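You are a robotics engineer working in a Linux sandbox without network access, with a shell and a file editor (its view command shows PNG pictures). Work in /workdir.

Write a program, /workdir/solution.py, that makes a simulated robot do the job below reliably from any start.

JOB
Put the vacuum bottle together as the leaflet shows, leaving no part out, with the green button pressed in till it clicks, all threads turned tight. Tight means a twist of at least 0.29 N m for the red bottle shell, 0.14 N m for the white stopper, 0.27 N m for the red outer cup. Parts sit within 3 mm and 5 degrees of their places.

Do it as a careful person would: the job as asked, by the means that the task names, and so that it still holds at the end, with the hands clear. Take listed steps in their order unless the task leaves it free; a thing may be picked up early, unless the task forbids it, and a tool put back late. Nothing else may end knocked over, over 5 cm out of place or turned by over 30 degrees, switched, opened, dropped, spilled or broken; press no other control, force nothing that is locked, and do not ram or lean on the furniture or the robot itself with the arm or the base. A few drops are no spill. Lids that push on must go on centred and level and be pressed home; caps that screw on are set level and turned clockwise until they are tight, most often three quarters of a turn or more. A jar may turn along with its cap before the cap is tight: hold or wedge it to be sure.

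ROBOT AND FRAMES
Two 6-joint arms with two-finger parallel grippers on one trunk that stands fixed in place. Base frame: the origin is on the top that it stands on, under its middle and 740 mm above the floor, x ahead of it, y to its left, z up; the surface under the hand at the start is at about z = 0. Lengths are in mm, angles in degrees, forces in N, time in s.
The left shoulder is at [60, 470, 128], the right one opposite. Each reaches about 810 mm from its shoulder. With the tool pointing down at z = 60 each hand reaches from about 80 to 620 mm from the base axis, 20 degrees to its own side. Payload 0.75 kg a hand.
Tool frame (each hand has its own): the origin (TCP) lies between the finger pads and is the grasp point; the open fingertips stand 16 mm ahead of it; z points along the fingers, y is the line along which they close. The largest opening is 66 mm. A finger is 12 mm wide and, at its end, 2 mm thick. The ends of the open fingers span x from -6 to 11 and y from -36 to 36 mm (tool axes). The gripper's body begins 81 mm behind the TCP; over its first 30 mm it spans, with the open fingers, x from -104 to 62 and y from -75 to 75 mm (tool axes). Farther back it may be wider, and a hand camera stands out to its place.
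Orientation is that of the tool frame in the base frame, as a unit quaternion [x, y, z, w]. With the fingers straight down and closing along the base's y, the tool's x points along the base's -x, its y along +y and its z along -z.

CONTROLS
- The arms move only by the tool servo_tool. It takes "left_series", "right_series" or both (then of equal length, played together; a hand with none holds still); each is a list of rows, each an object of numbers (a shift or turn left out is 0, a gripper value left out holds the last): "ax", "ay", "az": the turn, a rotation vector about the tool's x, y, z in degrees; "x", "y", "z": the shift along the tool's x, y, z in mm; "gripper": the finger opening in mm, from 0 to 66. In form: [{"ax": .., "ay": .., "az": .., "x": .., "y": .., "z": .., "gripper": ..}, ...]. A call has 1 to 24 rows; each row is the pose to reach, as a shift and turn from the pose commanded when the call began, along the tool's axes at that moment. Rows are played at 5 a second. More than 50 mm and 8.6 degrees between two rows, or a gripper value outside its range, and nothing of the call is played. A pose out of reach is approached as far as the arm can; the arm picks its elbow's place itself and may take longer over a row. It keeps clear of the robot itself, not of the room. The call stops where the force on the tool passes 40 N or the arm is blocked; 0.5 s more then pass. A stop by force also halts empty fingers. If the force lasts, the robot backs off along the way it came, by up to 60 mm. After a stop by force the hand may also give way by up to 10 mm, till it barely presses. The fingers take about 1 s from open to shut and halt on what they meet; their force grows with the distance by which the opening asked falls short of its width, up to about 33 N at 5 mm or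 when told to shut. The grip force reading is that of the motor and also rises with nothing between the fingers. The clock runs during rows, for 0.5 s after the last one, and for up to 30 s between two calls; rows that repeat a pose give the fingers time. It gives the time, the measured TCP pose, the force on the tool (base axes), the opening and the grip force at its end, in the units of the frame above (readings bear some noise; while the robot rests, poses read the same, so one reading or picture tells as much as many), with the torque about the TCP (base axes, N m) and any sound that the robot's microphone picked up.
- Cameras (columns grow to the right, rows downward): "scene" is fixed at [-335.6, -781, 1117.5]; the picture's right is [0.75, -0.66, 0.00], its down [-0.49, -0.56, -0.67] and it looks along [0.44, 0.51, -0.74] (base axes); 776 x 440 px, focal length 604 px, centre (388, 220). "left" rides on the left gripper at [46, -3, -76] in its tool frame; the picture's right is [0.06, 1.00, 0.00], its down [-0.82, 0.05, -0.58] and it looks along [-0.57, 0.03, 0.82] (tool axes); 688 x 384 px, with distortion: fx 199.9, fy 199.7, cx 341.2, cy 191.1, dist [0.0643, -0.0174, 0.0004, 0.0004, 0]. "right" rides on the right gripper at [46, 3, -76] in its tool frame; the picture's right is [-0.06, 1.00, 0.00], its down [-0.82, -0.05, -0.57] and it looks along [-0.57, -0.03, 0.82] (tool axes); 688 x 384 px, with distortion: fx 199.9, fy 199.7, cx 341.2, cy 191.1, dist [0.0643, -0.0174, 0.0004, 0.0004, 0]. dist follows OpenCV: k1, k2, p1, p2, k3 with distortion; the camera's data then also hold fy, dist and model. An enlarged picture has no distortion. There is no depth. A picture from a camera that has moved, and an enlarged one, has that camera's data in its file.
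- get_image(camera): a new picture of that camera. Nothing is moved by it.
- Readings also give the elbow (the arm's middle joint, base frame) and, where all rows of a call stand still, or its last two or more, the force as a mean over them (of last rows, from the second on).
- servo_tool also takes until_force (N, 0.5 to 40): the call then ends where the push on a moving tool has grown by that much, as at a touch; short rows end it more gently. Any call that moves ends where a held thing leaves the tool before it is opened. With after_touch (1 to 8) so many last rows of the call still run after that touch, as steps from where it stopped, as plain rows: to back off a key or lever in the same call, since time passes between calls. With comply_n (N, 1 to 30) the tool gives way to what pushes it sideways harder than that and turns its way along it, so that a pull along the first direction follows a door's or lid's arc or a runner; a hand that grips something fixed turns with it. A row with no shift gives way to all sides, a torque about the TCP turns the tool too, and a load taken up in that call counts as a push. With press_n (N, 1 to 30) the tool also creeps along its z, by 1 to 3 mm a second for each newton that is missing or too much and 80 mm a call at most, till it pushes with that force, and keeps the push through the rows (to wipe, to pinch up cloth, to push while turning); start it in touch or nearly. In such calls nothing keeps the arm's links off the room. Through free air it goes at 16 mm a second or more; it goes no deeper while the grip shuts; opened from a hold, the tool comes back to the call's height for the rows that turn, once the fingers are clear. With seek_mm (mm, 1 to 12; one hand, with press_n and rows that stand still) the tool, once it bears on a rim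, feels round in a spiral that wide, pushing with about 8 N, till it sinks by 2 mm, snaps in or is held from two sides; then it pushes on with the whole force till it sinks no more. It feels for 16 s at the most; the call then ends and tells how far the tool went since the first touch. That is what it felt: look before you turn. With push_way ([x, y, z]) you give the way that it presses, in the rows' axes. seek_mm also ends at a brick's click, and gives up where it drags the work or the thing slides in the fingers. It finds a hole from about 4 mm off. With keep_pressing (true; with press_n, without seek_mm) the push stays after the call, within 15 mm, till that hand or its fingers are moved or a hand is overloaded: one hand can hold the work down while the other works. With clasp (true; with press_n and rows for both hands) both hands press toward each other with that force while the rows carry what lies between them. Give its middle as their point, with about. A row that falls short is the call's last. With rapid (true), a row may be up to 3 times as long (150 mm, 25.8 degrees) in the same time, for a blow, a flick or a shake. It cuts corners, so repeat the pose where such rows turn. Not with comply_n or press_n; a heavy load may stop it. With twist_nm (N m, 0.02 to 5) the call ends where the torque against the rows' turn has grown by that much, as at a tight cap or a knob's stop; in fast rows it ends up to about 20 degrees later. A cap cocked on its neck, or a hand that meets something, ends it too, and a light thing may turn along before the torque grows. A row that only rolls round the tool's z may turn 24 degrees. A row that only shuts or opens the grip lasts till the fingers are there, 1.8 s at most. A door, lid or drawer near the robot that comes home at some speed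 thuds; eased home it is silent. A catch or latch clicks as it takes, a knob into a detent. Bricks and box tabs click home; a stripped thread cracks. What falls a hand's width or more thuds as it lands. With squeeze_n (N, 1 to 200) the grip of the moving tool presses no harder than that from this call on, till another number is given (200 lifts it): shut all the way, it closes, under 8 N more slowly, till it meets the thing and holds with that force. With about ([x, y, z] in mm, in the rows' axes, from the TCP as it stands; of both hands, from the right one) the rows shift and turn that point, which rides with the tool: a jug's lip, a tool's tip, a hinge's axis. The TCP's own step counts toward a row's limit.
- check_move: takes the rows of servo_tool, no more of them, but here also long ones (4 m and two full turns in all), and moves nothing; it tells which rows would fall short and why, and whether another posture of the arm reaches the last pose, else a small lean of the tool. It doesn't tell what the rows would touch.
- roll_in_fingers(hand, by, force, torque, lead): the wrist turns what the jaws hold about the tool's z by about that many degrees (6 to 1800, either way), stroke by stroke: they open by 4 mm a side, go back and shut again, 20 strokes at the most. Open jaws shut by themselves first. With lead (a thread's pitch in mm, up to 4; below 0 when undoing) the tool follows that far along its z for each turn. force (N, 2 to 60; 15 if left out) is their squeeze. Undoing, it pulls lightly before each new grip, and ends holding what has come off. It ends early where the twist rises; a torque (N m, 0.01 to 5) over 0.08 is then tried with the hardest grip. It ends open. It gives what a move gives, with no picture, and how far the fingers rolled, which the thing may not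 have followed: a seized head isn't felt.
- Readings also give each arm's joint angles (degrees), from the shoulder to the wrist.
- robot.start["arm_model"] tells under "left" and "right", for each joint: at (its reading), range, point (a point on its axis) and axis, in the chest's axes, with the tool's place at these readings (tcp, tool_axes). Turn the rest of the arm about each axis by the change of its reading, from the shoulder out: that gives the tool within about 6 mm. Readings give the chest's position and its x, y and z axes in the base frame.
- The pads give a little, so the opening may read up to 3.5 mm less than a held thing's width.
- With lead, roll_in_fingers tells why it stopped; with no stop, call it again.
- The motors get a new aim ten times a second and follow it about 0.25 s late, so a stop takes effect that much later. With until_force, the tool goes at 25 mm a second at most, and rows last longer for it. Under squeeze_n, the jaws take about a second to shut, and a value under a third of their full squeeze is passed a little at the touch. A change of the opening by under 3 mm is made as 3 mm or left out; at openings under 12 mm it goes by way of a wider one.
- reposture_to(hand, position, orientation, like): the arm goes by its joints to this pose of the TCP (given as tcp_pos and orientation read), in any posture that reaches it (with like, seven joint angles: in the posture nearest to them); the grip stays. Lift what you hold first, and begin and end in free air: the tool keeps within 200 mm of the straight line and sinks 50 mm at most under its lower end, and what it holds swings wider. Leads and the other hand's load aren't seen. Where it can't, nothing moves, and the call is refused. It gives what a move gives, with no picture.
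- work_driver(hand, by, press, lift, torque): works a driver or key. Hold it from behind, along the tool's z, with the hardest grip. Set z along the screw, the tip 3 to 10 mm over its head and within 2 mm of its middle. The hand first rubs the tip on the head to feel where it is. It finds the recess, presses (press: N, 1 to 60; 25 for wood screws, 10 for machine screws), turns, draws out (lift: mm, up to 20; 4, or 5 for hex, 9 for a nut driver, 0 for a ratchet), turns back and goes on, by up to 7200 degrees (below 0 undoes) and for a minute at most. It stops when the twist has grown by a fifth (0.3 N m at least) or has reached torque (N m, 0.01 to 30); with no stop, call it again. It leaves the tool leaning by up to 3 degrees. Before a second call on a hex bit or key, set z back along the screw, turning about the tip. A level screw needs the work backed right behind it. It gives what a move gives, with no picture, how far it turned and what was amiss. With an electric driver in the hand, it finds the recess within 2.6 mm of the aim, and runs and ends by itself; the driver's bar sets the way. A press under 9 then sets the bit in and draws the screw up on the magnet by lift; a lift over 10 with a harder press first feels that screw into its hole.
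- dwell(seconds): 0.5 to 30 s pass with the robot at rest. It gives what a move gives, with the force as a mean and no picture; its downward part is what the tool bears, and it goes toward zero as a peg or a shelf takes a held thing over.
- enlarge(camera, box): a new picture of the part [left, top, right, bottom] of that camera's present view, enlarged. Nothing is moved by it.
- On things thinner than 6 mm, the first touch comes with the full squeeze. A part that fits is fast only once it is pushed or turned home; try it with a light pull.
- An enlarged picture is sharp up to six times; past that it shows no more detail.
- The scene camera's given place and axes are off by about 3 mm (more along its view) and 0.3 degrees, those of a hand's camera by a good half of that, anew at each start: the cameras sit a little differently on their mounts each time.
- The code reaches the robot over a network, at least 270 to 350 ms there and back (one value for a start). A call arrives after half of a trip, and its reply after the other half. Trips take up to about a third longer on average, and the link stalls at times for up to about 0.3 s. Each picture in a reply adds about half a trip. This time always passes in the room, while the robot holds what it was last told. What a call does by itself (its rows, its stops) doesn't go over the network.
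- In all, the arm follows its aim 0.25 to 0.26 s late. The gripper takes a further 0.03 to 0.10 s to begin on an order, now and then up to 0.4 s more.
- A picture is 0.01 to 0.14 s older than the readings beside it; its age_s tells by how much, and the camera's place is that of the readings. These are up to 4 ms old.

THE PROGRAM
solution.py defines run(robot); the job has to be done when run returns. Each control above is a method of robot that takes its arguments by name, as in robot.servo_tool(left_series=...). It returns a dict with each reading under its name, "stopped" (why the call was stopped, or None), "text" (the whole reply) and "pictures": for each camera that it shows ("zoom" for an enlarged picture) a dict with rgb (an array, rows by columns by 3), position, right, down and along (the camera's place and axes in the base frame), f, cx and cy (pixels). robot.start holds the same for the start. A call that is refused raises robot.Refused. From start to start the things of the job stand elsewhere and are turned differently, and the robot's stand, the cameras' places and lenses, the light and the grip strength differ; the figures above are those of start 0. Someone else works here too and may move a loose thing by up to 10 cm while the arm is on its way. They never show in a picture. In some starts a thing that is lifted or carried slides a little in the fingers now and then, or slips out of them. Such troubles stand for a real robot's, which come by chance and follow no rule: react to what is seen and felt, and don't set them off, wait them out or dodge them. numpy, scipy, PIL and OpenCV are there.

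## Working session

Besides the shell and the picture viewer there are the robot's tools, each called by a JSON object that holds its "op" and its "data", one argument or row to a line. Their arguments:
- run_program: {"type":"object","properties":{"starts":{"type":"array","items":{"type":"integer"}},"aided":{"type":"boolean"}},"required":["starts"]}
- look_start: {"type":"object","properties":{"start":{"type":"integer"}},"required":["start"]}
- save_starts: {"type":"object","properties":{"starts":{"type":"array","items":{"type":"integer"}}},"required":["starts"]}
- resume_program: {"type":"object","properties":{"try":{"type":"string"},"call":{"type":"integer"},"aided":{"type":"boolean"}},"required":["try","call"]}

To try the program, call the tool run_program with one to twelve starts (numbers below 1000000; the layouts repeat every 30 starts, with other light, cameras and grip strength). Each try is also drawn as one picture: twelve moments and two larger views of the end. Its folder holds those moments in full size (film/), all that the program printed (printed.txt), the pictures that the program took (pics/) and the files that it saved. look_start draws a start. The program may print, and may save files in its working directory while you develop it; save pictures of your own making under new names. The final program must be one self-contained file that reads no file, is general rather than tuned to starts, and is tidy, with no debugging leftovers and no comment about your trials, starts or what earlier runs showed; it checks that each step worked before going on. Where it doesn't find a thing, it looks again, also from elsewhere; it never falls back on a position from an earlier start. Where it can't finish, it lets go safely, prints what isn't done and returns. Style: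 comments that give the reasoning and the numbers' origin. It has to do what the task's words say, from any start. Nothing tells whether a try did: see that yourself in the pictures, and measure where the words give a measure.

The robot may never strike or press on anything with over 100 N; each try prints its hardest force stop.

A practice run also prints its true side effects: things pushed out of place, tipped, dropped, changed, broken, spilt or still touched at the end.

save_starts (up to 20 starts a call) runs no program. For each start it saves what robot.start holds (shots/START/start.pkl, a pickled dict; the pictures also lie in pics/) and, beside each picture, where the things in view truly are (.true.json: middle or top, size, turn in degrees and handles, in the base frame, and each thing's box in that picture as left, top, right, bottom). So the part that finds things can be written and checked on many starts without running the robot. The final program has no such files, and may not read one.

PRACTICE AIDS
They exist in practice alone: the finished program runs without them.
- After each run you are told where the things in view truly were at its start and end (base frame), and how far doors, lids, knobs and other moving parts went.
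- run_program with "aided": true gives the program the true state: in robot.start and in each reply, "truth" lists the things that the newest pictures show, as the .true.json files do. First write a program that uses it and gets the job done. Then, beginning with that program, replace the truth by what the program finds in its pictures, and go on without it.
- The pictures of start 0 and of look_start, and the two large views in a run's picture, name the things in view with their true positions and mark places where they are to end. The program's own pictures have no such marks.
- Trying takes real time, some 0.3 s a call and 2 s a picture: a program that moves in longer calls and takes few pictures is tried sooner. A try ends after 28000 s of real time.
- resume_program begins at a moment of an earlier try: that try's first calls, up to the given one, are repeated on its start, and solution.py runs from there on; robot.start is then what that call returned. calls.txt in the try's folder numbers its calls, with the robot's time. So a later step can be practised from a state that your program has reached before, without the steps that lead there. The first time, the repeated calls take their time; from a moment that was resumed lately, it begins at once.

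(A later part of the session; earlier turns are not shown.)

{"op": "run_program", "data": {
  "starts": [3024,3025,3026,3027,3028,3029,3030,3031,3032,3033,3034,3035],
  "aided": false
}}

```text
start 3024: the program ran to its end; ended at 1607 s after 896 calls; force stops 0; side effects: none; picture: runs/058_start3024/film.png
truly, at the start (base frame, mm): orange cushion middle [197.0, 159.0, 20.0], turned -96.0 degrees; bottle liner middle [383.0, -101.0, 81.0], turned 32.0 degrees; white gasket middle [225.0, -378.0, 14.0], turned -87.0 degrees; grey bumper ring middle [345.0, -239.0, 23.0], turned -88.0 degrees; yellow carrying ring middle [511.0, 282.0, 12.0], turned -177.0 degrees; tea strainer middle [471.0, -181.0, 30.0], turned 94.0 degrees; cream inner cup middle [429.0, 29.0, 30.0], turned -114.0 degrees; red bottle shell middle [363.0, 139.0, 51.0], turned 178.0 degrees; white stopper middle [57.0, 274.0, 15.0], turned -108.0 degrees; green pouring button middle [288.0, -438.0, 15.0], turned -176.0 degrees; red outer cup middle [394.0, -395.0, 41.0], turned -63.0 degrees; bottle foot middle [308.0, 10.0, 18.0], turned -90.0 degrees; bottle work board middle [363.0, 10.0, 10.0], turned -90.0 degrees; leaflet middle [659.0, 1.0, 133.0], turned -89.0 degrees; yellow teacloth middle [307.0, -554.0, 26.0], its own corners [[310.0, -523.0, 1.0], [400.0, -596.0, 1.0], [336.0, -497.0, 1.0], [192.0, -566.0, 1.0]], 17% lying open
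truly, at the end (base frame, mm): orange cushion middle [311.0, 11.0, 28.0], turned -81.0 degrees; bottle liner middle [311.0, 11.0, 98.0], turned -22.0 degrees; grey bumper ring middle [310.0, 12.0, 31.0], turned -62.0 degrees; yellow carrying ring middle [306.0, -2.0, 155.0], turned -109.0 degrees; cream inner cup middle [310.0, 11.0, 198.0], turned -57.0 degrees; red bottle shell middle [310.0, 11.0, 102.0], turned -18.0 degrees; red outer cup middle [310.0, 11.0, 191.0], turned -69.0 degrees; yellow teacloth middle [307.0, -554.0, 26.0], its own corners [[310.0, -523.0, 1.0], [400.0, -596.0, 1.0], [336.0, -497.0, 1.0], [192.0, -566.0, 1.0]], 17% lying open
gasket: it lies otherwise than was thought
shell: the arm was stopped on its way
shell: the arm was stopped on its way
shell: twisted with 0.50 N m
stopper: twisted with 0.63 N m
outer cup: twisted with 0.52 N m
The bottle is put together.

start 3025: the program ran to its end; ended at 1560 s after 896 calls; force stops 0; side effects: none; picture: runs/058_start3025/film.png
truly, at the start (base frame, mm): orange cushion middle [221.0, 133.0, 20.0], turned 147.0 degrees; bottle liner middle [466.0, -214.0, 81.0], turned 73.0 degrees; white gasket middle [221.0, -307.0, 14.0], turned 2.0 degrees; grey bumper ring middle [371.0, -324.0, 23.0], turned 3.0 degrees; yellow carrying ring middle [387.0, 347.0, 12.0], turned 121.0 degrees; tea strainer middle [402.0, -88.0, 30.0], turned 36.0 degrees; cream inner cup middle [442.0, 64.0, 30.0], turned -137.0 degrees; red bottle shell middle [398.0, 160.0, 94.0], turned -90.0 degrees; white stopper middle [77.0, 234.0, 15.0], turned 59.0 degrees; green pouring button middle [294.0, -318.0, 15.0], turned 66.0 degrees; red outer cup middle [513.0, -473.0, 41.0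], turned -59.0 degrees; bottle foot middle [308.0, -40.0, 18.0], turned -90.0 degrees; bottle work board middle [363.0, -40.0, 10.0], turned -90.0 degrees; leaflet middle [662.0, -48.0, 133.0], turned -91.0 degrees
truly, at the end (base frame, mm): orange cushion middle [308.0, -42.0, 28.0], turned 126.0 degrees; bottle liner middle [307.0, -42.0, 98.0], turned 73.0 degrees; grey bumper ring middle [308.0, -42.0, 31.0], turned 9.0 degrees; yellow carrying ring middle [303.0, -56.0, 155.0], turned -105.0 degrees; tea strainer middle [307.0, -41.0, 176.0], turned -21.0 degrees; cream inner cup middle [308.0, -41.0, 198.0], turned -146.0 degrees; red bottle shell middle [307.0, -41.0, 102.0], turned -115.0 degrees; red outer cup middle [307.0, -41.0, 191.0], turned -10.0 degrees; yellow teacloth middle [307.0, -604.0, 26.0], its own corners [[310.0, -573.0, 1.0], [400.0, -646.0, 1.0], [336.0, -547.0, 1.0], [192.0, -616.0, 1.0]], 17% lying open
shell: twisted with 0.63 N m
stopper: twisted with 0.67 N m
button: it is not seen on the bottle
outer cup: twisted with 0.61 N m
The bottle is put together.

start 3026: the program ran to its end; ended at 1609 s after 924 calls; force stops 0; side effects: none; picture: runs/058_start3026/film.png
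truly, at the start (base frame, mm): orange cushion middle [255.0, 79.0, 20.0], turned -93.0 degrees; bottle liner middle [318.0, -210.0, 81.0], turned -90.0 degrees; white gasket middle [219.0, -344.0, 14.0], turned -90.0 degrees; grey bumper ring middle [418.0, -330.0, 23.0], turned -90.0 degrees; yellow carrying ring middle [339.0, 338.0, 12.0], turned -35.0 degrees; tea strainer middle [390.0, -235.0, 30.0], turned -105.0 degrees; cream inner cup middle [462.0, -57.0, 30.0], turned 107.0 degrees; red bottle shell middle [399.0, 109.0, 51.0], turned -44.0 degrees; white stopper middle [171.0, 269.0, 21.0], turned -107.0 degrees; green pouring button middle [289.0, -463.0, 15.0], turned -49.0 degrees; red outer cup middle [430.0, -433.0, 41.0], turned 151.0 degrees; bottle foot middle [308.0, -40.0, 18.0], turned -90.0 degrees; bottle work board middle [363.0, -40.0, 10.0], turned -90.0 degrees; leaflet middle [656.0, -40.0, 133.0], turned -90.0 degrees
truly, at the end (base frame, mm): orange cushion middle [306.0, -39.0, 28.0], turned -104.0 degrees; bottle liner middle [306.0, -39.0, 98.0], turned -105.0 degrees; grey bumper ring middle [306.0, -38.0, 31.0], turned -91.0 degrees; yellow carrying ring middle [298.0, -51.0, 155.0], turned -124.0 degrees; tea strainer middle [306.0, -40.0, 176.0], turned -107.0 degrees; red bottle shell middle [306.0, -39.0, 102.0], turned 30.0 degrees; red outer cup middle [306.0, -39.0, 191.0], turned -167.0 degrees; yellow teacloth middle [307.0, -604.0, 26.0], its own corners [[310.0, -573.0, 1.0], [400.0, -646.0, 1.0], [336.0, -547.0, 1.0], [192.0, -616.0, 1.0]], 17% lying open
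shell: twisted with 0.54 N m
ring: it lies otherwise than was thought
stopper: twisted with 0.64 N m
outer cup: twisted with 0.61 N m
The bottle is put together.

start 3027: the program ran to its end; ended at 1356 s after 767 calls; force stops 0; side effects: none; picture: runs/058_start3027/film.png
truly, at the start (base frame, mm): orange cushion middle [293.0, 218.0, 20.0], turned -168.0 degrees; bottle liner middle [318.0, -110.0, 81.0], turned -90.0 degrees; white gasket middle [205.0, -364.0, 14.0], turned -80.0 degrees; grey bumper ring middle [477.0, -168.0, 23.0], turned 3.0 degrees; yellow carrying ring middle [400.0, 423.0, 12.0], turned -107.0 degrees; tea strainer middle [483.0, 140.0, 30.0], turned -44.0 degrees; cream inner cup middle [506.0, 54.0, 30.0], turned 158.0 degrees; red bottle shell middle [480.0, 242.0, 51.0], turned -64.0 degrees; white stopper middle [90.0, 331.0, 15.0], turned 40.0 degrees; green pouring button middle [278.0, -198.0, 15.0], turned 92.0 degrees; red outer cup middle [563.0, -355.0, 38.0], turned 177.0 degrees; bottle foot middle [308.0, 60.0, 18.0], turned -90.0 degrees; bottle work board middle [363.0, 60.0, 10.0], turned -90.0 degrees; leaflet middle [656.0, 60.0, 133.0], turned -90.0 degrees
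truly, at the end (base frame, mm): orange cushion middle [310.0, 61.0, 28.0], turned -167.0 degrees; bottle liner middle [310.0, 60.0, 98.0], turned -104.0 degrees; grey bumper ring middle [310.0, 61.0, 31.0], turned 42.0 degrees; yellow carrying ring middle [307.0, 46.0, 155.0], turned -100.0 degrees; tea strainer middle [309.0, 61.0, 176.0], turned -79.0 degrees; red bottle shell middle [310.0, 61.0, 102.0], turned 23.0 degrees; red outer cup middle [310.0, 61.0, 192.0], turned -158.0 degrees; yellow teacloth middle [307.0, -504.0, 26.0], its own corners [[310.0, -473.0, 1.0], [400.0, -546.0, 1.0], [336.0, -447.0, 1.0], [192.0, -516.0, 1.0]], 17% lying open
shell: twisted with 0.53 N m
stopper: twisted with 0.27 N m
outer cup: twisted with 0.49 N m
The bottle is put together.

start 3028: the program ran to its end; ended at 1419 s after 853 calls; force stops 0; side effects: none; picture: runs/058_start3028/film.png
truly, at the start (base frame, mm): orange cushion middle [194.0, -71.0, 20.0], turned -14.0 degrees; bottle liner middle [318.0, -110.0, 81.0], turned -90.0 degrees; white gasket middle [201.0, -191.0, 14.0], turned 25.0 degrees; grey bumper ring middle [370.0, -265.0, 23.0], turned -120.0 degrees; yellow carrying ring middle [491.0, 410.0, 12.0], turned 123.0 degrees; tea strainer middle [305.0, 230.0, 30.0], turned 74.0 degrees; cream inner cup middle [469.0, 64.0, 30.0], turned -141.0 degrees; red bottle shell middle [422.0, 257.0, 51.0], turned -135.0 degrees; white stopper middle [215.0, 357.0, 23.0], turned 115.0 degrees; green pouring button middle [310.0, -380.0, 15.0], turned 134.0 degrees; red outer cup middle [448.0, -400.0, 39.0], turned -123.0 degrees; bottle foot middle [308.0, 60.0, 18.0], turned -90.0 degrees; bottle work board middle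 [363.0, 60.0, 10.0], turned -90.0 degrees; leaflet middle [656.0, 60.0, 133.0], turned -90.0 degrees; yellow teacloth middle [307.0, -504.0, 26.0], its own corners [[310.0, -473.0, 1.0], [400.0, -546.0, 1.0], [336.0, -447.0, 1.0], [192.0, -516.0, 1.0]], 17% lying open
truly, at the end (base frame, mm): bottle liner middle [309.0, 65.0, 98.0], turned -107.0 degrees; grey bumper ring middle [308.0, 65.0, 31.0], turned -68.0 degrees; yellow carrying ring middle [304.0, 52.0, 155.0], turned -103.0 degrees; tea strainer middle [308.0, 66.0, 176.0], turned 44.0 degrees; cream inner cup middle [309.0, 66.0, 198.0], turned -179.0 degrees; red bottle shell middle [308.0, 65.0, 102.0], turned 168.0 degrees; red outer cup middle [308.0, 65.0, 191.0], turned 13.0 degrees; yellow teacloth middle [307.0, -504.0, 26.0], its own corners [[310.0, -473.0, 1.0], [400.0, -546.0, 1.0], [336.0, -447.0, 1.0], [192.0, -516.0, 1.0]], 17% lying open
shell: twisted with 0.52 N m
ring: the arm was stopped on its way
stopper: twisted with 0.53 N m
outer cup: twisted with 0.55 N m
The bottle is put together.

start 3029: the program ran to its end; ended at 1371 s after 735 calls; force stops 0; side effects: none; picture: runs/058_start3029/film.png
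truly, at the start (base frame, mm): orange cushion middle [196.0, 132.0, 20.0], turned 97.0 degrees; bottle liner middle [384.0, -129.0, 81.0], turned -17.0 degrees; white gasket middle [211.0, -226.0, 14.0], turned 72.0 degrees; grey bumper ring middle [364.0, -287.0, 23.0], turned -26.0 degrees; yellow carrying ring middle [426.0, 434.0, 12.0], turned 116.0 degrees; tea strainer middle [467.0, -205.0, 30.0], turned 74.0 degrees; cream inner cup middle [427.0, -30.0, 30.0], turned 173.0 degrees; red bottle shell middle [394.0, 127.0, 51.0], turned -21.0 degrees; white stopper middle [203.0, 363.0, 23.0], turned 167.0 degrees; green pouring button middle [289.0, -406.0, 15.0], turned -143.0 degrees; red outer cup middle [560.0, -359.0, 38.0], turned 159.0 degrees; bottle foot middle [308.0, 10.0, 18.0], turned -90.0 degrees; bottle work board middle [363.0, 10.0, 10.0], turned -90.0 degrees; leaflet middle [657.0, 84.0, 133.0], turned -90.0 degrees
truly, at the end (base frame, mm): bottle liner middle [308.0, 14.0, 98.0], turned -14.0 degrees; grey bumper ring middle [308.0, 14.0, 31.0], turned -33.0 degrees; yellow carrying ring middle [303.0, 0.0, 155.0], turned -108.0 degrees; tea strainer middle [308.0, 15.0, 176.0], turned 89.0 degrees; cream inner cup middle [308.0, 15.0, 198.0], turned 96.0 degrees; red bottle shell middle [307.0, 14.0, 102.0], turned 29.0 degrees; red outer cup middle [307.0, 14.0, 191.0], turned 171.0 degrees; yellow teacloth middle [307.0, -554.0, 26.0], its own corners [[310.0, -523.0, 1.0], [400.0, -596.0, 1.0], [336.0, -497.0, 1.0], [192.0, -566.0, 1.0]], 17% lying open
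shell: twisted with 0.49 N m
stopper: twisted with 0.58 N m
outer cup: twisted with 0.63 N m
The bottle is put together.

start 3030: the program ran to its end; ended at 1495 s after 854 calls; force stops 0; side effects: none; picture: runs/058_start3030/film.png
truly, at the start (base frame, mm): orange cushion middle [301.0, 72.0, 20.0], turned 68.0 degrees; bottle liner middle [442.0, -216.0, 81.0], turned 105.0 degrees; white gasket middle [197.0, -400.0, 14.0], turned -178.0 degrees; grey bumper ring middle [418.0, -330.0, 23.0], turned -90.0 degrees; yellow carrying ring middle [348.0, 329.0, 12.0], turned 74.0 degrees; tea strainer middle [452.0, -37.0, 30.0], turned -147.0 degrees; cream inner cup middle [458.0, 30.0, 30.0], turned -90.0 degrees; red bottle shell middle [427.0, 138.0, 51.0], turned 0.0 degrees; white stopper middle [231.0, 284.0, 23.0], turned 32.0 degrees; green pouring button middle [293.0, -393.0, 15.0], turned -80.0 degrees; red outer cup middle [547.0, -416.0, 41.0], turned 175.0 degrees; bottle foot middle [308.0, -40.0, 18.0], turned -90.0 degrees; bottle work board middle [363.0, -40.0, 10.0], turned -90.0 degrees; leaflet middle [658.0, -47.0, 133.0], turned -90.0 degrees
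truly, at the end (base frame, mm): orange cushion middle [306.0, -41.0, 28.0], turned 57.0 degrees; bottle liner middle [306.0, -41.0, 98.0], turned 32.0 degrees; grey bumper ring middle [305.0, -41.0, 31.0], turned -36.0 degrees; yellow carrying ring middle [303.0, -56.0, 155.0], turned -99.0 degrees; cream inner cup middle [306.0, -41.0, 198.0], turned -90.0 degrees; red bottle shell middle [306.0, -42.0, 102.0], turned -39.0 degrees; white stopper middle [306.0, -42.0, 192.0], turned 55.0 degrees; red outer cup middle [306.0, -42.0, 191.0], turned -161.0 degrees; yellow teacloth middle [307.0, -604.0, 26.0], its own corners [[310.0, -573.0, 1.0], [400.0, -646.0, 1.0], [336.0, -547.0, 1.0], [192.0, -616.0, 1.0]], 17% lying open
shell: twisted with 0.52 N m
ring: the hand cannot reach that far
stopper: twisted with 0.43 N m
outer cup: twisted with 0.67 N m
The bottle is put together.

start 3031: the program ran to its end; ended at 1504 s after 861 calls; force stops 0; side effects: none; picture: runs/058_start3031/film.png
truly, at the start (base frame, mm): orange cushion middle [189.0, -129.0, 20.0], turned -177.0 degrees; bottle liner middle [318.0, -160.0, 81.0], turned -90.0 degrees; white gasket middle [210.0, -365.0, 14.0], turned 17.0 degrees; grey bumper ring middle [421.0, -239.0, 23.0], turned 98.0 degrees; yellow carrying ring middle [501.0, 332.0, 12.0], turned -22.0 degrees; tea strainer middle [508.0, 15.0, 30.0], turned 80.0 degrees; cream inner cup middle [443.0, 119.0, 30.0], turned 165.0 degrees; red bottle shell middle [398.0, 210.0, 94.0], turned -90.0 degrees; white stopper middle [134.0, 305.0, 15.0], turned 93.0 degrees; green pouring button middle [277.0, -378.0, 15.0], turned -26.0 degrees; red outer cup middle [515.0, -450.0, 39.0], turned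 11.0 degrees; bottle foot middle [308.0, 10.0, 18.0], turned -90.0 degrees; bottle work board middle [363.0, 10.0, 10.0], turned -90.0 degrees; leaflet middle [656.0, 10.0, 133.0], turned -90.0 degrees; yellow teacloth middle [307.0, -554.0, 26.0], its own corners [[310.0, -523.0, 1.0], [400.0, -596.0, 1.0], [336.0, -497.0, 1.0], [192.0, -566.0, 1.0]], 17% lying open
truly, at the end (base frame, mm): orange cushion middle [305.0, 13.0, 28.0], turned 162.0 degrees; bottle liner middle [305.0, 12.0, 98.0], turned -112.0 degrees; grey bumper ring middle [305.0, 11.0, 31.0], turned 121.0 degrees; yellow carrying ring middle [302.0, -2.0, 155.0], turned -103.0 degrees; tea strainer middle [306.0, 11.0, 176.0], turned 33.0 degrees; cream inner cup middle [305.0, 12.0, 198.0], turned -178.0 degrees; red bottle shell middle [305.0, 12.0, 102.0], turned -151.0 degrees; green pouring button middle [306.0, 12.0, 208.0], turned 46.0 degrees; red outer cup middle [306.0, 12.0, 191.0], turned 128.0 degrees; yellow teacloth middle [307.0, -554.0, 26.0], its own corners [[310.0, -523.0, 1.0], [400.0, -596.0, 1.0], [336.0, -497.0, 1.0], [192.0, -566.0, 1.0]], 17% lying open
shell: twisted with 0.51 N m
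stopper: twisted with 0.56 N m
outer cup: twisted with 0.55 N m
The bottle is put together.

start 3032: the program ran to its end; ended at 1477 s after 858 calls; force stops 0; side effects: none; picture: runs/058_start3032/film.png
truly, at the start (base frame, mm): orange cushion middle [197.0, -28.0, 20.0], turned 151.0 degrees; bottle liner middle [389.0, -218.0, 81.0], turned 34.0 degrees; white gasket middle [210.0, -384.0, 14.0], turned 144.0 degrees; grey bumper ring middle [418.0, -330.0, 23.0], turned -90.0 degrees; yellow carrying ring middle [498.0, 249.0, 12.0], turned 65.0 degrees; tea strainer middle [431.0, 110.0, 30.0], turned -169.0 degrees; cream inner cup middle [479.0, -49.0, 30.0], turned 119.0 degrees; red bottle shell middle [321.0, 160.0, 51.0], turned -140.0 degrees; white stopper middle [119.0, 291.0, 15.0], turned -171.0 degrees; green pouring button middle [275.0, -404.0, 15.0], turned -95.0 degrees; red outer cup middle [478.0, -425.0, 41.0], turned -90.0 degrees; bottle foot middle [308.0, -40.0, 18.0], turned -90.0 degrees; bottle work board middle [363.0, -40.0, 10.0], turned -90.0 degrees; leaflet middle [656.0, -40.0, 133.0], turned -90.0 degrees; yellow teacloth middle [307.0, -604.0, 26.0], its own corners [[310.0, -573.0, 1.0], [400.0, -646.0, 1.0], [336.0, -547.0, 1.0], [192.0, -616.0, 1.0]], 17% lying open
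truly, at the end (base frame, mm): bottle liner middle [300.0, -43.0, 98.0], turned -124.0 degrees; grey bumper ring middle [299.0, -42.0, 31.0], turned -45.0 degrees; yellow carrying ring middle [290.0, -56.0, 155.0], turned -122.0 degrees; tea strainer middle [300.0, -43.0, 176.0], turned 148.0 degrees; cream inner cup middle [300.0, -43.0, 198.0], turned 131.0 degrees; red bottle shell middle [299.0, -43.0, 102.0], turned -122.0 degrees; red outer cup middle [299.0, -43.0, 191.0], turned -48.0 degrees; yellow teacloth middle [307.0, -604.0, 26.0], its own corners [[310.0, -573.0, 1.0], [400.0, -646.0, 1.0], [336.0, -547.0, 1.0], [192.0, -616.0, 1.0]], 17% lying open
shell: twisted with 0.54 N m
stopper: twisted with 0.47 N m
outer cup: twisted with 0.75 N m
The bottle is put together.

start 3033: the program ran to its end; ended at 1709 s after 996 calls; force stops 0; side effects: none; picture: runs/058_start3033/film.png
truly, at the start (base frame, mm): orange cushion middle [208.0, 172.0, 20.0], turned -132.0 degrees; bottle liner middle [435.0, -149.0, 81.0], turned 131.0 degrees; white gasket middle [206.0, -398.0, 14.0], turned 68.0 degrees; grey bumper ring middle [394.0, -334.0, 23.0], turned -60.0 degrees; yellow carrying ring middle [416.0, 383.0, 12.0], turned -77.0 degrees; tea strainer middle [505.0, 209.0, 30.0], turned 8.0 degrees; cream inner cup middle [485.0, -12.0, 30.0], turned -168.0 degrees; red bottle shell middle [401.0, 176.0, 51.0], turned -145.0 degrees; white stopper middle [159.0, 286.0, 18.0], turned -76.0 degrees; green pouring button middle [296.0, -299.0, 15.0], turned 163.0 degrees; red outer cup middle [540.0, -394.0, 41.0], turned -164.0 degrees; bottle foot middle [308.0, 10.0, 18.0], turned -90.0 degrees; bottle work board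 middle [363.0, 10.0, 10.0], turned -90.0 degrees; leaflet middle [662.0, 49.0, 133.0], turned -91.0 degrees
truly, at the end (base frame, mm): orange cushion middle [312.0, 6.0, 28.0], turned 175.0 degrees; bottle liner middle [312.0, 6.0, 98.0], turned 32.0 degrees; grey bumper ring middle [312.0, 6.0, 31.0], turned -34.0 degrees; yellow carrying ring middle [309.0, -9.0, 155.0], turned -100.0 degrees; tea strainer middle [312.0, 6.0, 176.0], turned -23.0 degrees; red bottle shell middle [311.0, 6.0, 102.0], turned 32.0 degrees; green pouring button middle [311.0, 6.0, 208.0], turned -171.0 degrees; red outer cup middle [311.0, 6.0, 191.0], turned -148.0 degrees; yellow teacloth middle [307.0, -554.0, 26.0], its own corners [[310.0, -523.0, 1.0], [400.0, -596.0, 1.0], [336.0, -497.0, 1.0], [192.0, -566.0, 1.0]], 17% lying open
shell: twisted with 0.56 N m
bumper: it does not go down to its seat
stopper: twisted with 0.33 N m
outer cup: twisted with 0.51 N m
The bottle is put together.

start 3034: the program ran to its end; ended at 904 s after 490 calls; force stops 0; side effects: none; picture: runs/058_start3034/film.png
truly, at the start (base frame, mm): orange cushion middle [161.0, 147.0, 17.0], turned 65.0 degrees; bottle liner middle [367.0, 204.0, 81.0], turned 97.0 degrees; white gasket middle [187.0, -222.0, 14.0], turned -84.0 degrees; grey bumper ring middle [511.0, -264.0, 23.0], turned -87.0 degrees; yellow carrying ring middle [443.0, 396.0, 12.0], turned -134.0 degrees; tea strainer middle [459.0, 2.0, 30.0], turned 19.0 degrees; cream inner cup middle [369.0, -47.0, 30.0], turned -178.0 degrees; red bottle shell middle [493.0, 240.0, 51.0], turned 87.0 degrees; white stopper middle [197.0, 342.0, 23.0], turned -115.0 degrees; green pouring button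 middle [298.0, -325.0, 15.0], turned -90.0 degrees; red outer cup middle [533.0, -383.0, 39.0], turned -108.0 degrees; bottle foot middle [308.0, 60.0, 18.0], turned -90.0 degrees; bottle work board middle [363.0, 60.0, 10.0], turned -90.0 degrees; leaflet middle [658.0, 94.0, 133.0], turned -90.0 degrees
truly, at the end (base frame, mm): bottle liner middle [308.0, 60.0, 98.0], turned 54.0 degrees; grey bumper ring middle [307.0, 59.0, 131.0], turned -29.0 degrees; yellow carrying ring middle [443.0, 396.0, 12.0], turned -134.0 degrees; tea strainer middle [459.0, 2.0, 30.0], turned 19.0 degrees; cream inner cup middle [369.0, -47.0, 30.0], turned -178.0 degrees; red bottle shell middle [309.0, 59.0, 102.0], turned 122.0 degrees; white stopper middle [197.0, 342.0, 23.0], turned -115.0 degrees; green pouring button middle [298.0, -325.0, 15.0], turned -90.0 degrees; red outer cup middle [533.0, -383.0, 39.0], turned -108.0 degrees; yellow teacloth middle [307.0, -504.0, 26.0], its own corners [[310.0, -473.0, 1.0], [400.0, -546.0, 1.0], [336.0, -447.0, 1.0], [192.0, -516.0, 1.0]], 17% lying open
shell: twisted with 0.49 N m
bumper: no hand can get at it
bumper: no hand can get at it
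bumper: no hand can get at it
bumper: no hand can get at it
bumper: no hand can get at it
bumper: no hand can get at it
bumper: no hand can get at it
bumper: no hand can get at it
bumper: no hand can get at it
bumper: no hand can get at it
bumper: no hand can get at it
bumper: no hand can get at it
bumper: no hand can get at it
bumper: no hand can get at it
Not done: bumper, ring, strainer, stopper, button, inner cup, outer cup

start 3035: the program ran to its end; ended at 1426 s after 810 calls; force stops 0; side effects: none; picture: runs/058_start3035/film.png
truly, at the start (base frame, mm): orange cushion middle [169.0, 286.0, 18.0], turned -127.0 degrees; bottle liner middle [318.0, -60.0, 81.0], turned -90.0 degrees; white gasket middle [224.0, -229.0, 14.0], turned -175.0 degrees; grey bumper ring middle [474.0, -126.0, 23.0], turned -102.0 degrees; yellow carrying ring middle [345.0, 517.0, 12.0], turned 156.0 degrees; tea strainer middle [500.0, 135.0, 30.0], turned 147.0 degrees; cream inner cup middle [512.0, 233.0, 30.0], turned 66.0 degrees; red bottle shell middle [454.0, 335.0, 51.0], turned 10.0 degrees; white stopper middle [202.0, 414.0, 23.0], turned -175.0 degrees; green pouring button middle [293.0, -216.0, 15.0], turned -132.0 degrees; red outer cup middle [504.0, -356.0, 38.0], turned -31.0 degrees; bottle foot middle [308.0, 110.0, 18.0], turned -90.0 degrees; bottle work board middle [363.0, 110.0, 10.0], turned -90.0 degrees; leaflet middle [658.0, 75.0, 133.0], turned -90.0 degrees
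truly, at the end (base frame, mm): bottle liner middle [312.0, 109.0, 98.0], turned -106.0 degrees; grey bumper ring middle [310.0, 109.0, 31.0], turned -3.0 degrees; yellow carrying ring middle [309.0, 94.0, 155.0], turned -99.0 degrees; tea strainer middle [311.0, 109.0, 176.0], turned 125.0 degrees; red bottle shell middle [311.0, 109.0, 102.0], turned 46.0 degrees; red outer cup middle [311.0, 109.0, 192.0], turned 81.0 degrees; yellow teacloth middle [307.0, -454.0, 26.0], its own corners [[310.0, -423.0, 1.0], [401.0, -496.0, 1.0], [336.0, -397.0, 1.0], [192.0, -466.0, 1.0]], 17% lying open; bottle foot middle [311.0, 109.0, 18.0], turned -99.0 degrees; bottle work board middle [363.0, 110.0, 10.0], turned -90.0 degrees
cushion: the arm was stopped on its way
shell: twisted with 0.52 N m
stopper: twisted with 0.29 N m
outer cup: twisted with 0.56 N m
The bottle is put together.
```

View /workdir/runs/058_start3034/film.png

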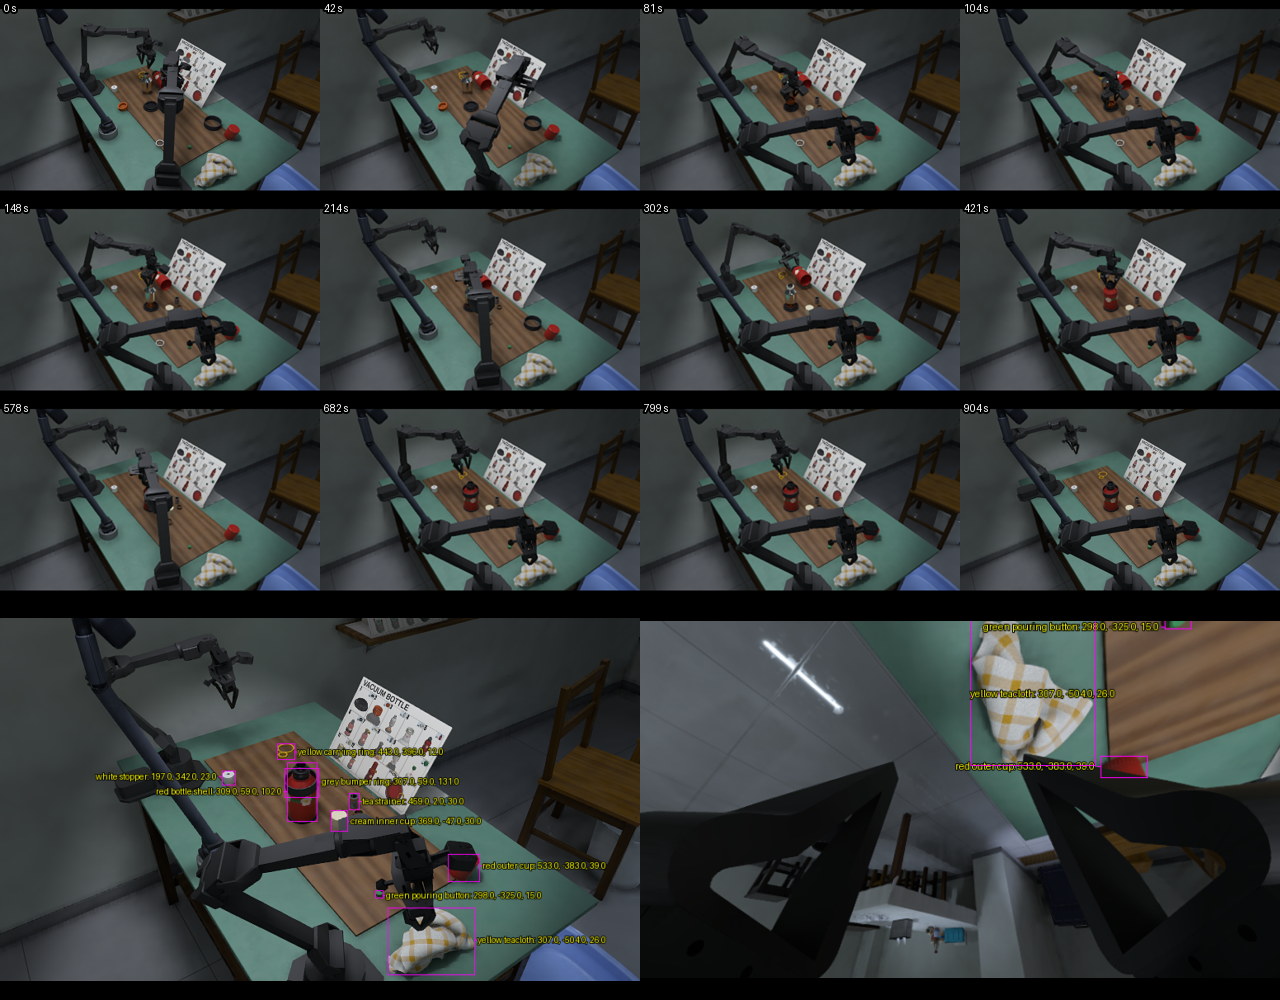

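```bash
cd /workdir; grep -il "leant" runs/058_*/*.txt; ls runs/058_start3034 runs/058_start3034/pics | tail -40 | tr '\n' ' '; sed -n 1,254p src/80_job.py
```

```text
507_zoom.json 507_zoom.png 508_zoom.json 508_zoom.png 509_zoom.json 509_zoom.png 512_zoom.json 512_zoom.png 513_zoom.json 513_zoom.png 517_zoom.json 517_zoom.png 518_zoom.json 518_zoom.png 519_zoom.json 519_zoom.png 522_zoom.json 522_zoom.png 523_zoom.json 523_zoom.png 526_zoom.json 526_zoom.png 527_zoom.json 527_zoom.png 528_zoom.json 528_zoom.png 531_zoom.json 531_zoom.png 532_zoom.json 532_zoom.png 535_zoom.json 535_zoom.png 536_zoom.json 536_zoom.png 537_zoom.json 537_zoom.png 541_zoom.json 541_zoom.png 542_zoom.json 542_zoom.png # ---------------------------------------------------------------------------------------------
# Handling single parts.

class Hands:
    # Postures from which a hand's camera overlooks the table: (side, yaw, shoulder, elbow, pitch, spin). With the
    # wrist spun round, it looks straight down on the board's far half, and so behind what hides that from the others.
    LOOKOUTS = [('right', 30, -20, 90, 95, 0), ('right', 0, -10, 80, 105, 0), ('right', 60, -10, 80, 100, 0),
                ('right', 25, -45, 115, 110, 0), ('right', 75, -45, 115, 110, 0), ('right', 38, 30, 42, 70, 160),
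                ('left', -38, 30, 42, 70, -160), ('left', -40, -20, 90, 95, 0), ('left', -10, -10, 80, 105, 0),
                ('left', -65, -10, 80, 100, 0), ('left', -85, -15, 97, 117, 0), ('left', -22, -45, 115, 110, 0),
                ('right', -15, -45, 115, 110, 0)]

    def __init__(self, robot):
        self.belief = Belief(robot.start)
        self.arms = Arms(robot, self.belief)
        self.eyes = Eyes(self.arms, self.belief)
        self.planner = Planner(self.belief)
        self.parking = {}
        self.grips = dict(GRIPS)  # the grip in use for each part
        self.gripped = {}  # what each hand has closed on

    def go(self, side, joints, opening=None):
        held = self.belief.held(side)
        opening = None if held else opening
        route = Route(self.planner, side, joints, opening or self.belief.opening[side])
        stations = route.find(25) or route.find(12)
        if not stations:
            raise Setback('there is no free way')
        self.arms.travel(side, stations, 0.8 if held else 1, opening=opening)

    def park(self, *sides):
        for side in sides:
            if abs(self.belief.true_joints(side) - self.parking[side]).max() > 8 * DEG:
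                self.go(side, self.parking[side], FULL_OPENING)

    def come_to(self, side, pose, opening=None):
        """Takes a hand to where fine work begins, with the other one out of its way."""
        self.park(other(side))
        self.go(side, joints_for(side, pose), opening)
        self.arms.anchor(side)

    def withdraw(self, side):
        """Draws open fingers away from what lies between them: backward, or sideways at the arm's full stretch."""
        hand, pieces = self.belief.locate(side), self.planner.obstacles(side) + self.planner.floor()
        options = []
        for way in ((0, 0, -BACK_OFF), (0, 0, -BACK_OFF / 2), (55, 0, -15), (-55, 0, -15), (55, 0, 0), (-55, 0, 0)):
            joints = joints_for(side, hand @ shift(way))
            if leeway(joints) > -2 * DEG:
                options.append((self.planner.gap(side, joints, self.belief.opening[side], pieces), way))
        for gap, way in options:
            if gap > min(8, max(options)[0] - 1):
                return self.arms.line(side, hand @ shift(way))

    def go_and_see(self, spot, good_leans, fair_leans):
        """Has a hand point at a spot from 120 mm and look. Returns its side, if either can."""
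        options = []
        for side, lean in itertools.product(SIDES, good_leans + fair_leans):
            base = turn(EY * (180 + lean) * DEG) @ shift(-120 * EZ)
            cost, hand = self.planner.best_station(side, 'foot', base, FULL_OPENING, shift(spot), 0)
            options.append((cost + 2 * (lean in fair_leans), side, hand))
        cost, side, hand = min(options, key=lambda option: option[0])
        log('GO AND SEE', cost, side)
        if hand is None:
            return None
        self.come_to(side, shift(spot) @ hand, FULL_OPENING)
        self.eyes.look(side)
        return side

    def reach(self, name, side, grasp):
        """Brings the open fingers round a part, with a look from afar and two from close by."""
        belief, arms, eyes = self.belief, self.arms, self.eyes
        planned = belief.locate(name)

        def goal(back):
            if not belief.knows(name):
                raise Setback('it is no longer where it was')
            pose = belief.locate(name)
            distance, angle = apart(name, planned, pose)
            if distance > 15 or angle > 15 * DEG:
                raise Setback('it lies otherwise than was thought')
            return least_move(name, planned, pose) @ planned @ grasp @ shift(-EZ * back)

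        def confirm():
            if name not in eyes.look(side, np.r_[eyes.skin(name), carry(belief.locate(side), FINGERTIP[None])], 2):
                if not belief.knows(name) or belief.tint(eyes.view, name)[1] < 0.2:
                    belief.forget(name)

        self.come_to(side, goal(BACK_OFF), self.grips[name].opening)
        eyes.look(side)
        if eyes.missing():
            eyes.scan(side)
        goal(0)
        eyes.examine(side, name)
        near = min(BACK_OFF, max(0, 16 - carry(inverse(grasp), PARTS[name].skin)[:, 2].min()) + 6)
        arms.line(side, goal(near))
        confirm()
        arms.settle(side, goal(near), tolerance=1, slack=3)
        arms.line(side, goal(0), 8)
        confirm()
        arms.settle(side, goal(0), tolerance=1, slack=1.2)
        if length(twist_between(belief.locate(side), goal(0), FINGERTIP)[:3]) > 4:
            raise self.missed(name, side, 'the fingers did not get round it')

    def missed(self, name, side, how):
        self.belief.forget(name)
        self.planner.misses.append(self.belief.locate(side))
        return Setback(how)

    def seize(self, name, side):
        grip = self.grips[name]
        width = self.arms.grip(side, grip.shut)
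        self.gripped[side] = name
        force = self.arms.reply[side + '_finger_force']
        if grip.dent and not 2 < force < 15:  # the gripper may end a step off, which a soft part shows
            width = self.arms.grip(side, width + 3.3 * np.sign(force - 8))
        log('GRIP', name, width, self.arms.reply[side + '_finger_force'])
        if not grip.least < width < grip.width + 3:
            raise self.missed(name, side, 'the fingers did not close on it')

    def loosen_grip(self, side):
        self.arms.follow(side, [self.belief.true_joints(side)], learn=False)  # takes the strain off the arm
        self.arms.grip(side, self.grips[self.gripped.pop(side)].width + 10)

    def check_hold(self, name, side, points=None, magnify=2):
        """Looks how a part sits in the fingers, as it may have slid or slipped out. Returns whether that is clear."""
        belief, grip = self.belief, self.grips[name]
        belief.loosen(name, spread(0.7, 1))
        seen = name in self.eyes.look(side, points, magnify)
        opening, tint = belief.opening[side], belief.tint(self.eyes.view, name)[1]
        log('HOLD', name, seen, opening, belief.tint(self.eyes.view, name))
        # Only a soft part lets the fingers close as far as they were told.
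        if opening < max(grip.shut, 0) + 1.5 and not (grip.dent and (seen or tint > 0.3)):
            belief.forget(name)
            raise Setback('it slipped out of the fingers')
        return seen or name not in TALL and tint > 0.4

    def pick(self, name, side, grasp, rise):
        belief = self.belief
        self.reach(name, side, grasp)
        self.seize(name, side)
        belief.attach(name, side)
        belief.loosen(name, spread(1.5, 2))
        for lift in (rise, 40, 40, 40):  # a long part may swing in the fingers and leave its far end on the board
            self.arms.line(side, shift(EZ * lift) @ belief.locate(side), 8)
            self.check_hold(name, side, self.eyes.skin(name))
            if self.eyes.skin(name)[:, 2].min() > BOARD_TOP + 15:
                break

    def aligned(self, name, side, target):
        """The hand's pose, near its present one, that puts the held part on the target's axis."""
        return least_move(name, self.belief.locate(name), target) @ self.belief.locate(side)

    def hover(self, name, side, target):
        """Lines the held part up with a target, which is a function because each look may correct it."""
        belief = self.belief
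        for round_number in range(4):
            goal, point = self.aligned(name, side, target()), belief.relative(name, side)[:3, 3]
            miss = twist_between(belief.locate(side), goal, point)
            log('MISS', miss[:3], miss[3:] / DEG, 'sd', np.sqrt(np.diag(belief.doubt(name, 'foot')))[:3])
            self.arms.settle(side, goal, point, slack=2.5)
            if round_number and length(miss[:2]) < 1:
                break
            self.check_hold(name, side, self.eyes.skin(name, *belief.stack()[-2:]), 3)

    def sink(self, name, side, target, height, force=0, stride=8):
        """Lowers the held part along the vertical of a target, in strides so that no great force
        builds up, until it is at a height over it or bears on something. Returns its height."""
        def level():
            return self.belief.locate(name)[2, 3] - target[2, 3]

        push = 0
        while True:
            before = level()
            goal = max(height, before - stride)
            path = self.arms.straight(side, self.aligned(name, side, shift(EZ * goal) @ target), 4)
            if self.arms.follow(side, path + path[-1:] * 2, np.r_[np.zeros(len(path)), push / 2, push], learn=False):
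                raise Setback('the hand was stopped')
            log('SINK', name, 'to', float(goal), 'F', push, 'got', self.belief.locate(name)[:3, 3] - target[:3, 3])
            if level() < height + 1.2:
                return level()
            if before - level() < max(0.4 * (before - goal), 0.7):
                if push >= force:
                    return level()
                push = min(force, push + 4)

    def let_go(self, name, side, parent):
        belief = self.belief
        self.loosen_grip(side)
        belief.attach(name, parent)
        belief.loosen(name, spread(1.5, 2))
        if parent:
            belief.loosen(parent, spread((2, 2, 0), 0))
        self.withdraw(side)

    def set_down(self, name, side, place, grasp):
        self.come_to(side, shift(EZ * 40) @ place @ grasp)
        self.check_hold(name, side)
        self.arms.line(side, self.aligned(name, side, shift(EZ * 12) @ place), 8)
        self.check_hold(name, side)
        self.arms.settle(side, self.aligned(name, side, shift(EZ * 8) @ place), slack=2.5)
        self.sink(name, side, place, -3, 2, 5)
        self.let_go(name, side, None)
        self.eyes.look(side)

    def bear_down(self, side, pose, most, home):
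        """Pushes the hand straight down from a pose, harder whenever it sticks, until it bears with the most
        force or something clicks. Returns how far it sank; home is how far it is meant to."""
        arms, force, sunk = self.arms, 4, pose[2, 3] - self.belief.locate(side)[2, 3]
        while True:
            goal = shift(-EZ * (sunk + np.clip(home - sunk, 0, 3))) @ pose
            stopped = arms.follow(side, [joints_for(side, goal)] * 2, force, learn=False)
            before, sunk = sunk, pose[2, 3] - self.belief.locate(side)[2, 3]
            log('PUSH', force, 'sunk', sunk, 'off', (self.belief.locate(side) - pose)[:2, 3], 'F', arms.reply[side + '_force'], arms.sounds[-1])
            if stopped or 'snap' in arms.sounds[-1] or sunk > home + 6 or force >= most and sunk - before < 0.7:
                return sunk
            if sunk - before < 1.5:
                force = min(most, force + 5)


# ---------------------------------------------------------------------------------------------
# The job.

class Fit:
    """How a part goes on, in heights over its seat: where it has to thread into a narrow place, where the
    fingers let go of it, and with how many N it is first pushed onto the stack, unless it is then still free.
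    If it jams up to some mm higher than that and is cocked by up to some degrees, making it fast will mend it."""

    def __init__(self, gates, release=0, push=8, higher=4.5, cocked=7):
        self.gates, self.release, self.push, self.higher, self.cocked = gates, release, push, higher, cocked * DEG


# The threads are 6 mm long. The gasket sticks on the neck's tip; a firm push would wedge the finger inside it.
# The bumper has to be let go where the finger inside it comes near the shell's shoulder, and slides on from there.
# The ring's play lets it cock by 13 degrees anywhere on the neck, where the weight of its eye then locks it.
FITS = {
    'cushion': Fit([12], higher=5.5, cocked=10),
    'liner': Fit([14]),
    'gasket': Fit([21.6], 17.6, push=4, cocked=15),
    'shell': Fit([155, 12], 6),
    'bumper': Fit([172], 110, push=0),
    'ring': Fit([37, 25], 2, push=0, higher=16, cocked=20),
    'strainer': Fit([34]),
    'stopper': Fit([18], 6),
    'button': Fit([5], 2, push=0),
    'inner cup': Fit([39, 30]),
    'outer cup': Fit([61, 17], 6),
}
# The twist that the job asks for in N m, and the push in N that keeps the foot from turning along.
THREADS = {'shell': (0.29, 10), 'stopper': (0.14, 6), 'outer cup': (0.27, 6)}
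# How the other parts are pressed: the opening, the offset from the axis and the most force in N. Gasket and button
# are push fits; the fingers slide down on either side of the liner's neck. The rest is only pressed if it sticks.
PRESSES = {'cushion': (50, 0, 12), 'liner': (27, 0, 8), 'gasket': (35.5, 0, 24), 'bumper': (0, 46.5, 20),
           'ring': (54, 0, 10), 'strainer': (22, 0, 10), 'button': (6, 0, 26), 'inner cup': (24, 0, 10)}
```

```bash
cd /workdir && sed -n 340,498p src/80_job.py; cat dev/pics.py
```

```text
    def look_closely(self, name):
        """Has a hand look down on a part, from where its ends are best told apart."""
        belief, eyes = self.belief, self.eyes
        side = self.go_and_see(belief.centre(name) + 20 * EZ, (-15, 0), (-30, 15, 30))
        if side and belief.knows(name):
            eyes.leads[name] = 0
            eyes.examine(side, name)
        if side and eyes.missing():
            eyes.scan(side)
        if not (belief.knows(name) and belief.knows('foot')):
            raise Setback('it is no longer where it was')

    # ----- bringing a part to its seat

    def seat_stations(self, name):
        release = FITS[name].release
        return self.planner.stations(name, GRIPS[name], shift(EZ * release) @ self.seat(name),
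                                     self.entry(name) - release, letting_go=True)

    def best_stopover(self, name, arrival):
        """The place on the board from which a part is best taken on; arrival(place) is (cost, ...) of getting there."""
        planner, seat, best = self.planner, self.seat_stations(name), (np.inf, None, None)
        for rank, places in enumerate(planner.resting_places(name)):
            for place in places:
                way = arrival(place)
                if way[0] < best[0]:
                    take = planner.stations(name, GRIPS[name], place, 40)
                    onward = planner.cheapest(GRIPS[name], take, seat, angle_between(place[:3, 2], EZ))[0]
                    cost = way[0] + min(onward, 25 + 10 * rank)  # a further stopover may still help
                    if cost < best[0]:
                        best = (cost, place, way)
            if best[0] < 20:
                break
        return best

    def plan(self, name):
        """How to pick a part up, if a hand can: (side, grasp, rise, whether that grasp will do at its seat)."""
        belief = self.belief
        belief.keep_above_floor(name)
        if name in REVERSIBLE and belief.locate(name)[2, 2] < 0:
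            belief.bodies[name].pose = belief.bodies[name].pose @ turn(EX * np.pi, PARTS[name].centre)
        askew = name == 'gasket' and self.misfit(name)[2] > 18 * DEG
        plan = None if askew else self.plan_with(name, GRIPS[name])
        return plan or name in MAKESHIFTS and self.plan_with(name, MAKESHIFTS[name])

    def plan_with(self, name, grip):
        belief, planner, (sideways, height, tilt) = self.belief, self.planner, self.misfit(name)
        self.grips[name] = grip
        rise = max(40, self.entry(name) - height) if sideways < 20 else 40
        take = planner.stations(name, grip, belief.locate(name), rise)
        cost, side, grasp = np.inf, None, None
        if grip is GRIPS[name] and name == self.due():
            cost, side, grasp = planner.cheapest(grip, take, self.seat_stations(name), tilt)
        log('PLAN', name, cost, side)
        if cost > 16:
            total, _, way = self.best_stopover(name, lambda place: planner.cheapest(
                grip, take, planner.stations(name, grip, place, 40, letting_go=True), tilt))
            log('STOPOVER', total, way and way[:2])
            if cost >= total + 4:
                return way and (*way[1:], rise, False)
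        return side, grasp, rise, True

    def in_the_way(self, name):
        """The loose part nearby, if any, that keeps the hands from a part."""
        belief = self.belief
        gaps = {n: clearance(self.eyes.skin(name), [(PARTS[n], belief.locate(n))])
                for n in PARTS if belief.knows(n) and n not in (name, *belief.stack())}
        neighbours = sorted((n for n in gaps if gaps[n] < Turned.MARGIN), key=gaps.get)
        try:
            for neighbour in neighbours:
                belief.bodies[neighbour].known = False
                if self.plan(name):
                    return neighbour
        finally:
            for neighbour in neighbours:
                belief.bodies[neighbour].known = True
        return None

    def fetch(self, name):
        """Picks a part up for its seat; where no grasp will do, it or what is in the way is set down elsewhere."""
        plan = self.belief.locate(name)[2, 2] > 0.85 and self.plan(name)
        if not plan:  # an odd pose may be an error of a look from afar
            self.look_closely(name)
            plan = self.plan(name)
        if not plan:
            name = self.in_the_way(name)
            log('IN THE WAY', name)
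            plan = name and self.plan(name)
        if not plan:
            raise Setback('no hand can get at it')
        side, grasp, rise, direct = plan
        self.handled[name], self.offers = len(self.arms.sounds), 0
        self.pick(name, side, grasp, rise)
        if not direct:
            self.stop_over(name)

    def stop_over(self, name):
        """Sets the held part down where another grasp, or the other hand, can take it."""
        side = self.belief.holder(name)
        base = inverse(self.belief.relative(name, side))
        _, place, way = self.best_stopover(
            name, lambda place: self.planner.best_station(side, name, base, self.grips[name].width + 6, place, 40))
        log('SET DOWN', place is not None and place[:3, 2:].T)
        if way is None:
            raise Setback('there is no place to set it down')
        self.set_down(name, side, place, way[1])

    def put_on(self, name):
        """Takes the held part to its seat and lets it go there. A grasp that has failed twice is given up."""
        belief, fit, side = self.belief, FITS[name], self.belief.holder(name)
        self.offers += 1
        if self.offers % 3 == 0 or self.grips[name] is not GRIPS[name]:
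            return self.stop_over(name)
        base = inverse(belief.relative(name, side))
        for release in fit.release + np.array([0, 1.5, 3]):  # a deep grip has to let go a little earlier
            _, grasp = self.planner.best_station(side, name, base, GRIPS[name].width + 6,
                                                 shift(EZ * release) @ self.seat(name), self.entry(name) - release)
            if grasp is not None:
                break
        else:
            return self.stop_over(name)
        log('HOVER', name, release)
        self.come_to(side, shift(EZ * self.entry(name)) @ self.seat(name) @ grasp)
        belief.loosen(name, spread(1, 1.5))
        belief.loosen('foot', spread((2, 2, 0), 0))
        if not (self.check_hold(name, side) or name in self.eyes.look('scene', self.eyes.skin(name, *self.done))):
            return self.stop_over(name)  # brought down blindly, it might knock the liner over
        for gate in fit.gates:
            self.thread_in(name, side, gate, max(gate - 8, release))
        self.sink(name, side, self.seat(name), release - 3 * bool(fit.push), fit.push)
        belief.loosen('foot', spread((1, 1, 0), 0))
        self.check_hold(name, side, self.eyes.skin(name), 3)
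        log('DOWN?', name, np.array(self.misfit(name)) / [1, 1, DEG])
        if (np.array(self.misfit(name)) > (4, release + fit.higher, max(fit.cocked, 10 * DEG))).any():
            raise Setback('it does not go down to its seat')
        self.let_go(name, side, 'foot')
        if name == 'bumper':  # it slides on out of this hand's sight
            belief.forget(name)
        self.inspect(name, side, fit.release)

    def thread_in(self, name, side, gate, below):
        """Lowers the held part past a narrow place; where it catches, it is lifted and tried again a little aside.
        The tightest places leave 1 mm of play, so two rings of six tries cover an error of 4 mm."""
        if self.misfit(name)[1] > gate + 50:
            self.sink(name, side, self.seat(name), gate + 15, stride=20)
        for offset in np.r_[np.zeros((2, 3)), 1.7 * round_about(6), 3 * round_about(6, 30 * DEG)]:
            def target(height=gate + 5):
                return shift(offset + EZ * height) @ self.seat(name)

            log('PECK', name, gate, offset)
            self.eyes.look('scene', self.eyes.skin(name, *self.done))
            self.hover(name, side, target)
            if self.sink(name, side, target(0), below, 4) < below + 3.5:
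                return
            self.arms.line(side, shift(EZ * 8) @ self.belief.locate(side), 4)
            self.belief.loosen(name, spread(1.5, 2))
            self.belief.loosen('foot', spread((1.5, 1.5, 0), 0))
        raise Setback('it catches on the rim')

"""pics.py RUNDIR t0 t1: lists the program's pictures between two robot times (call, time, file, camera, f)"""
import sys,glob,os,json
d=sys.argv[1];t0,t1=map(float,sys.argv[2:4])
calls=[l.split() for l in open(d+'/calls.txt') if 'enlarge' in l]
fs=sorted(glob.glob(d+'/pics/*_zoom.png'),key=lambda f:int(os.path.basename(f).split('_')[0]))
for c,f in zip(calls,fs[len(fs)-len(calls):]):
    if t0<=float(c[1])<=t1:
        j=json.load(open(f[:-3]+'json')); print(c[0],c[1],f,'scene' if j['position'][2]>700 else 'hand',[round(x) for x in j['position']],round(j['f']))
```

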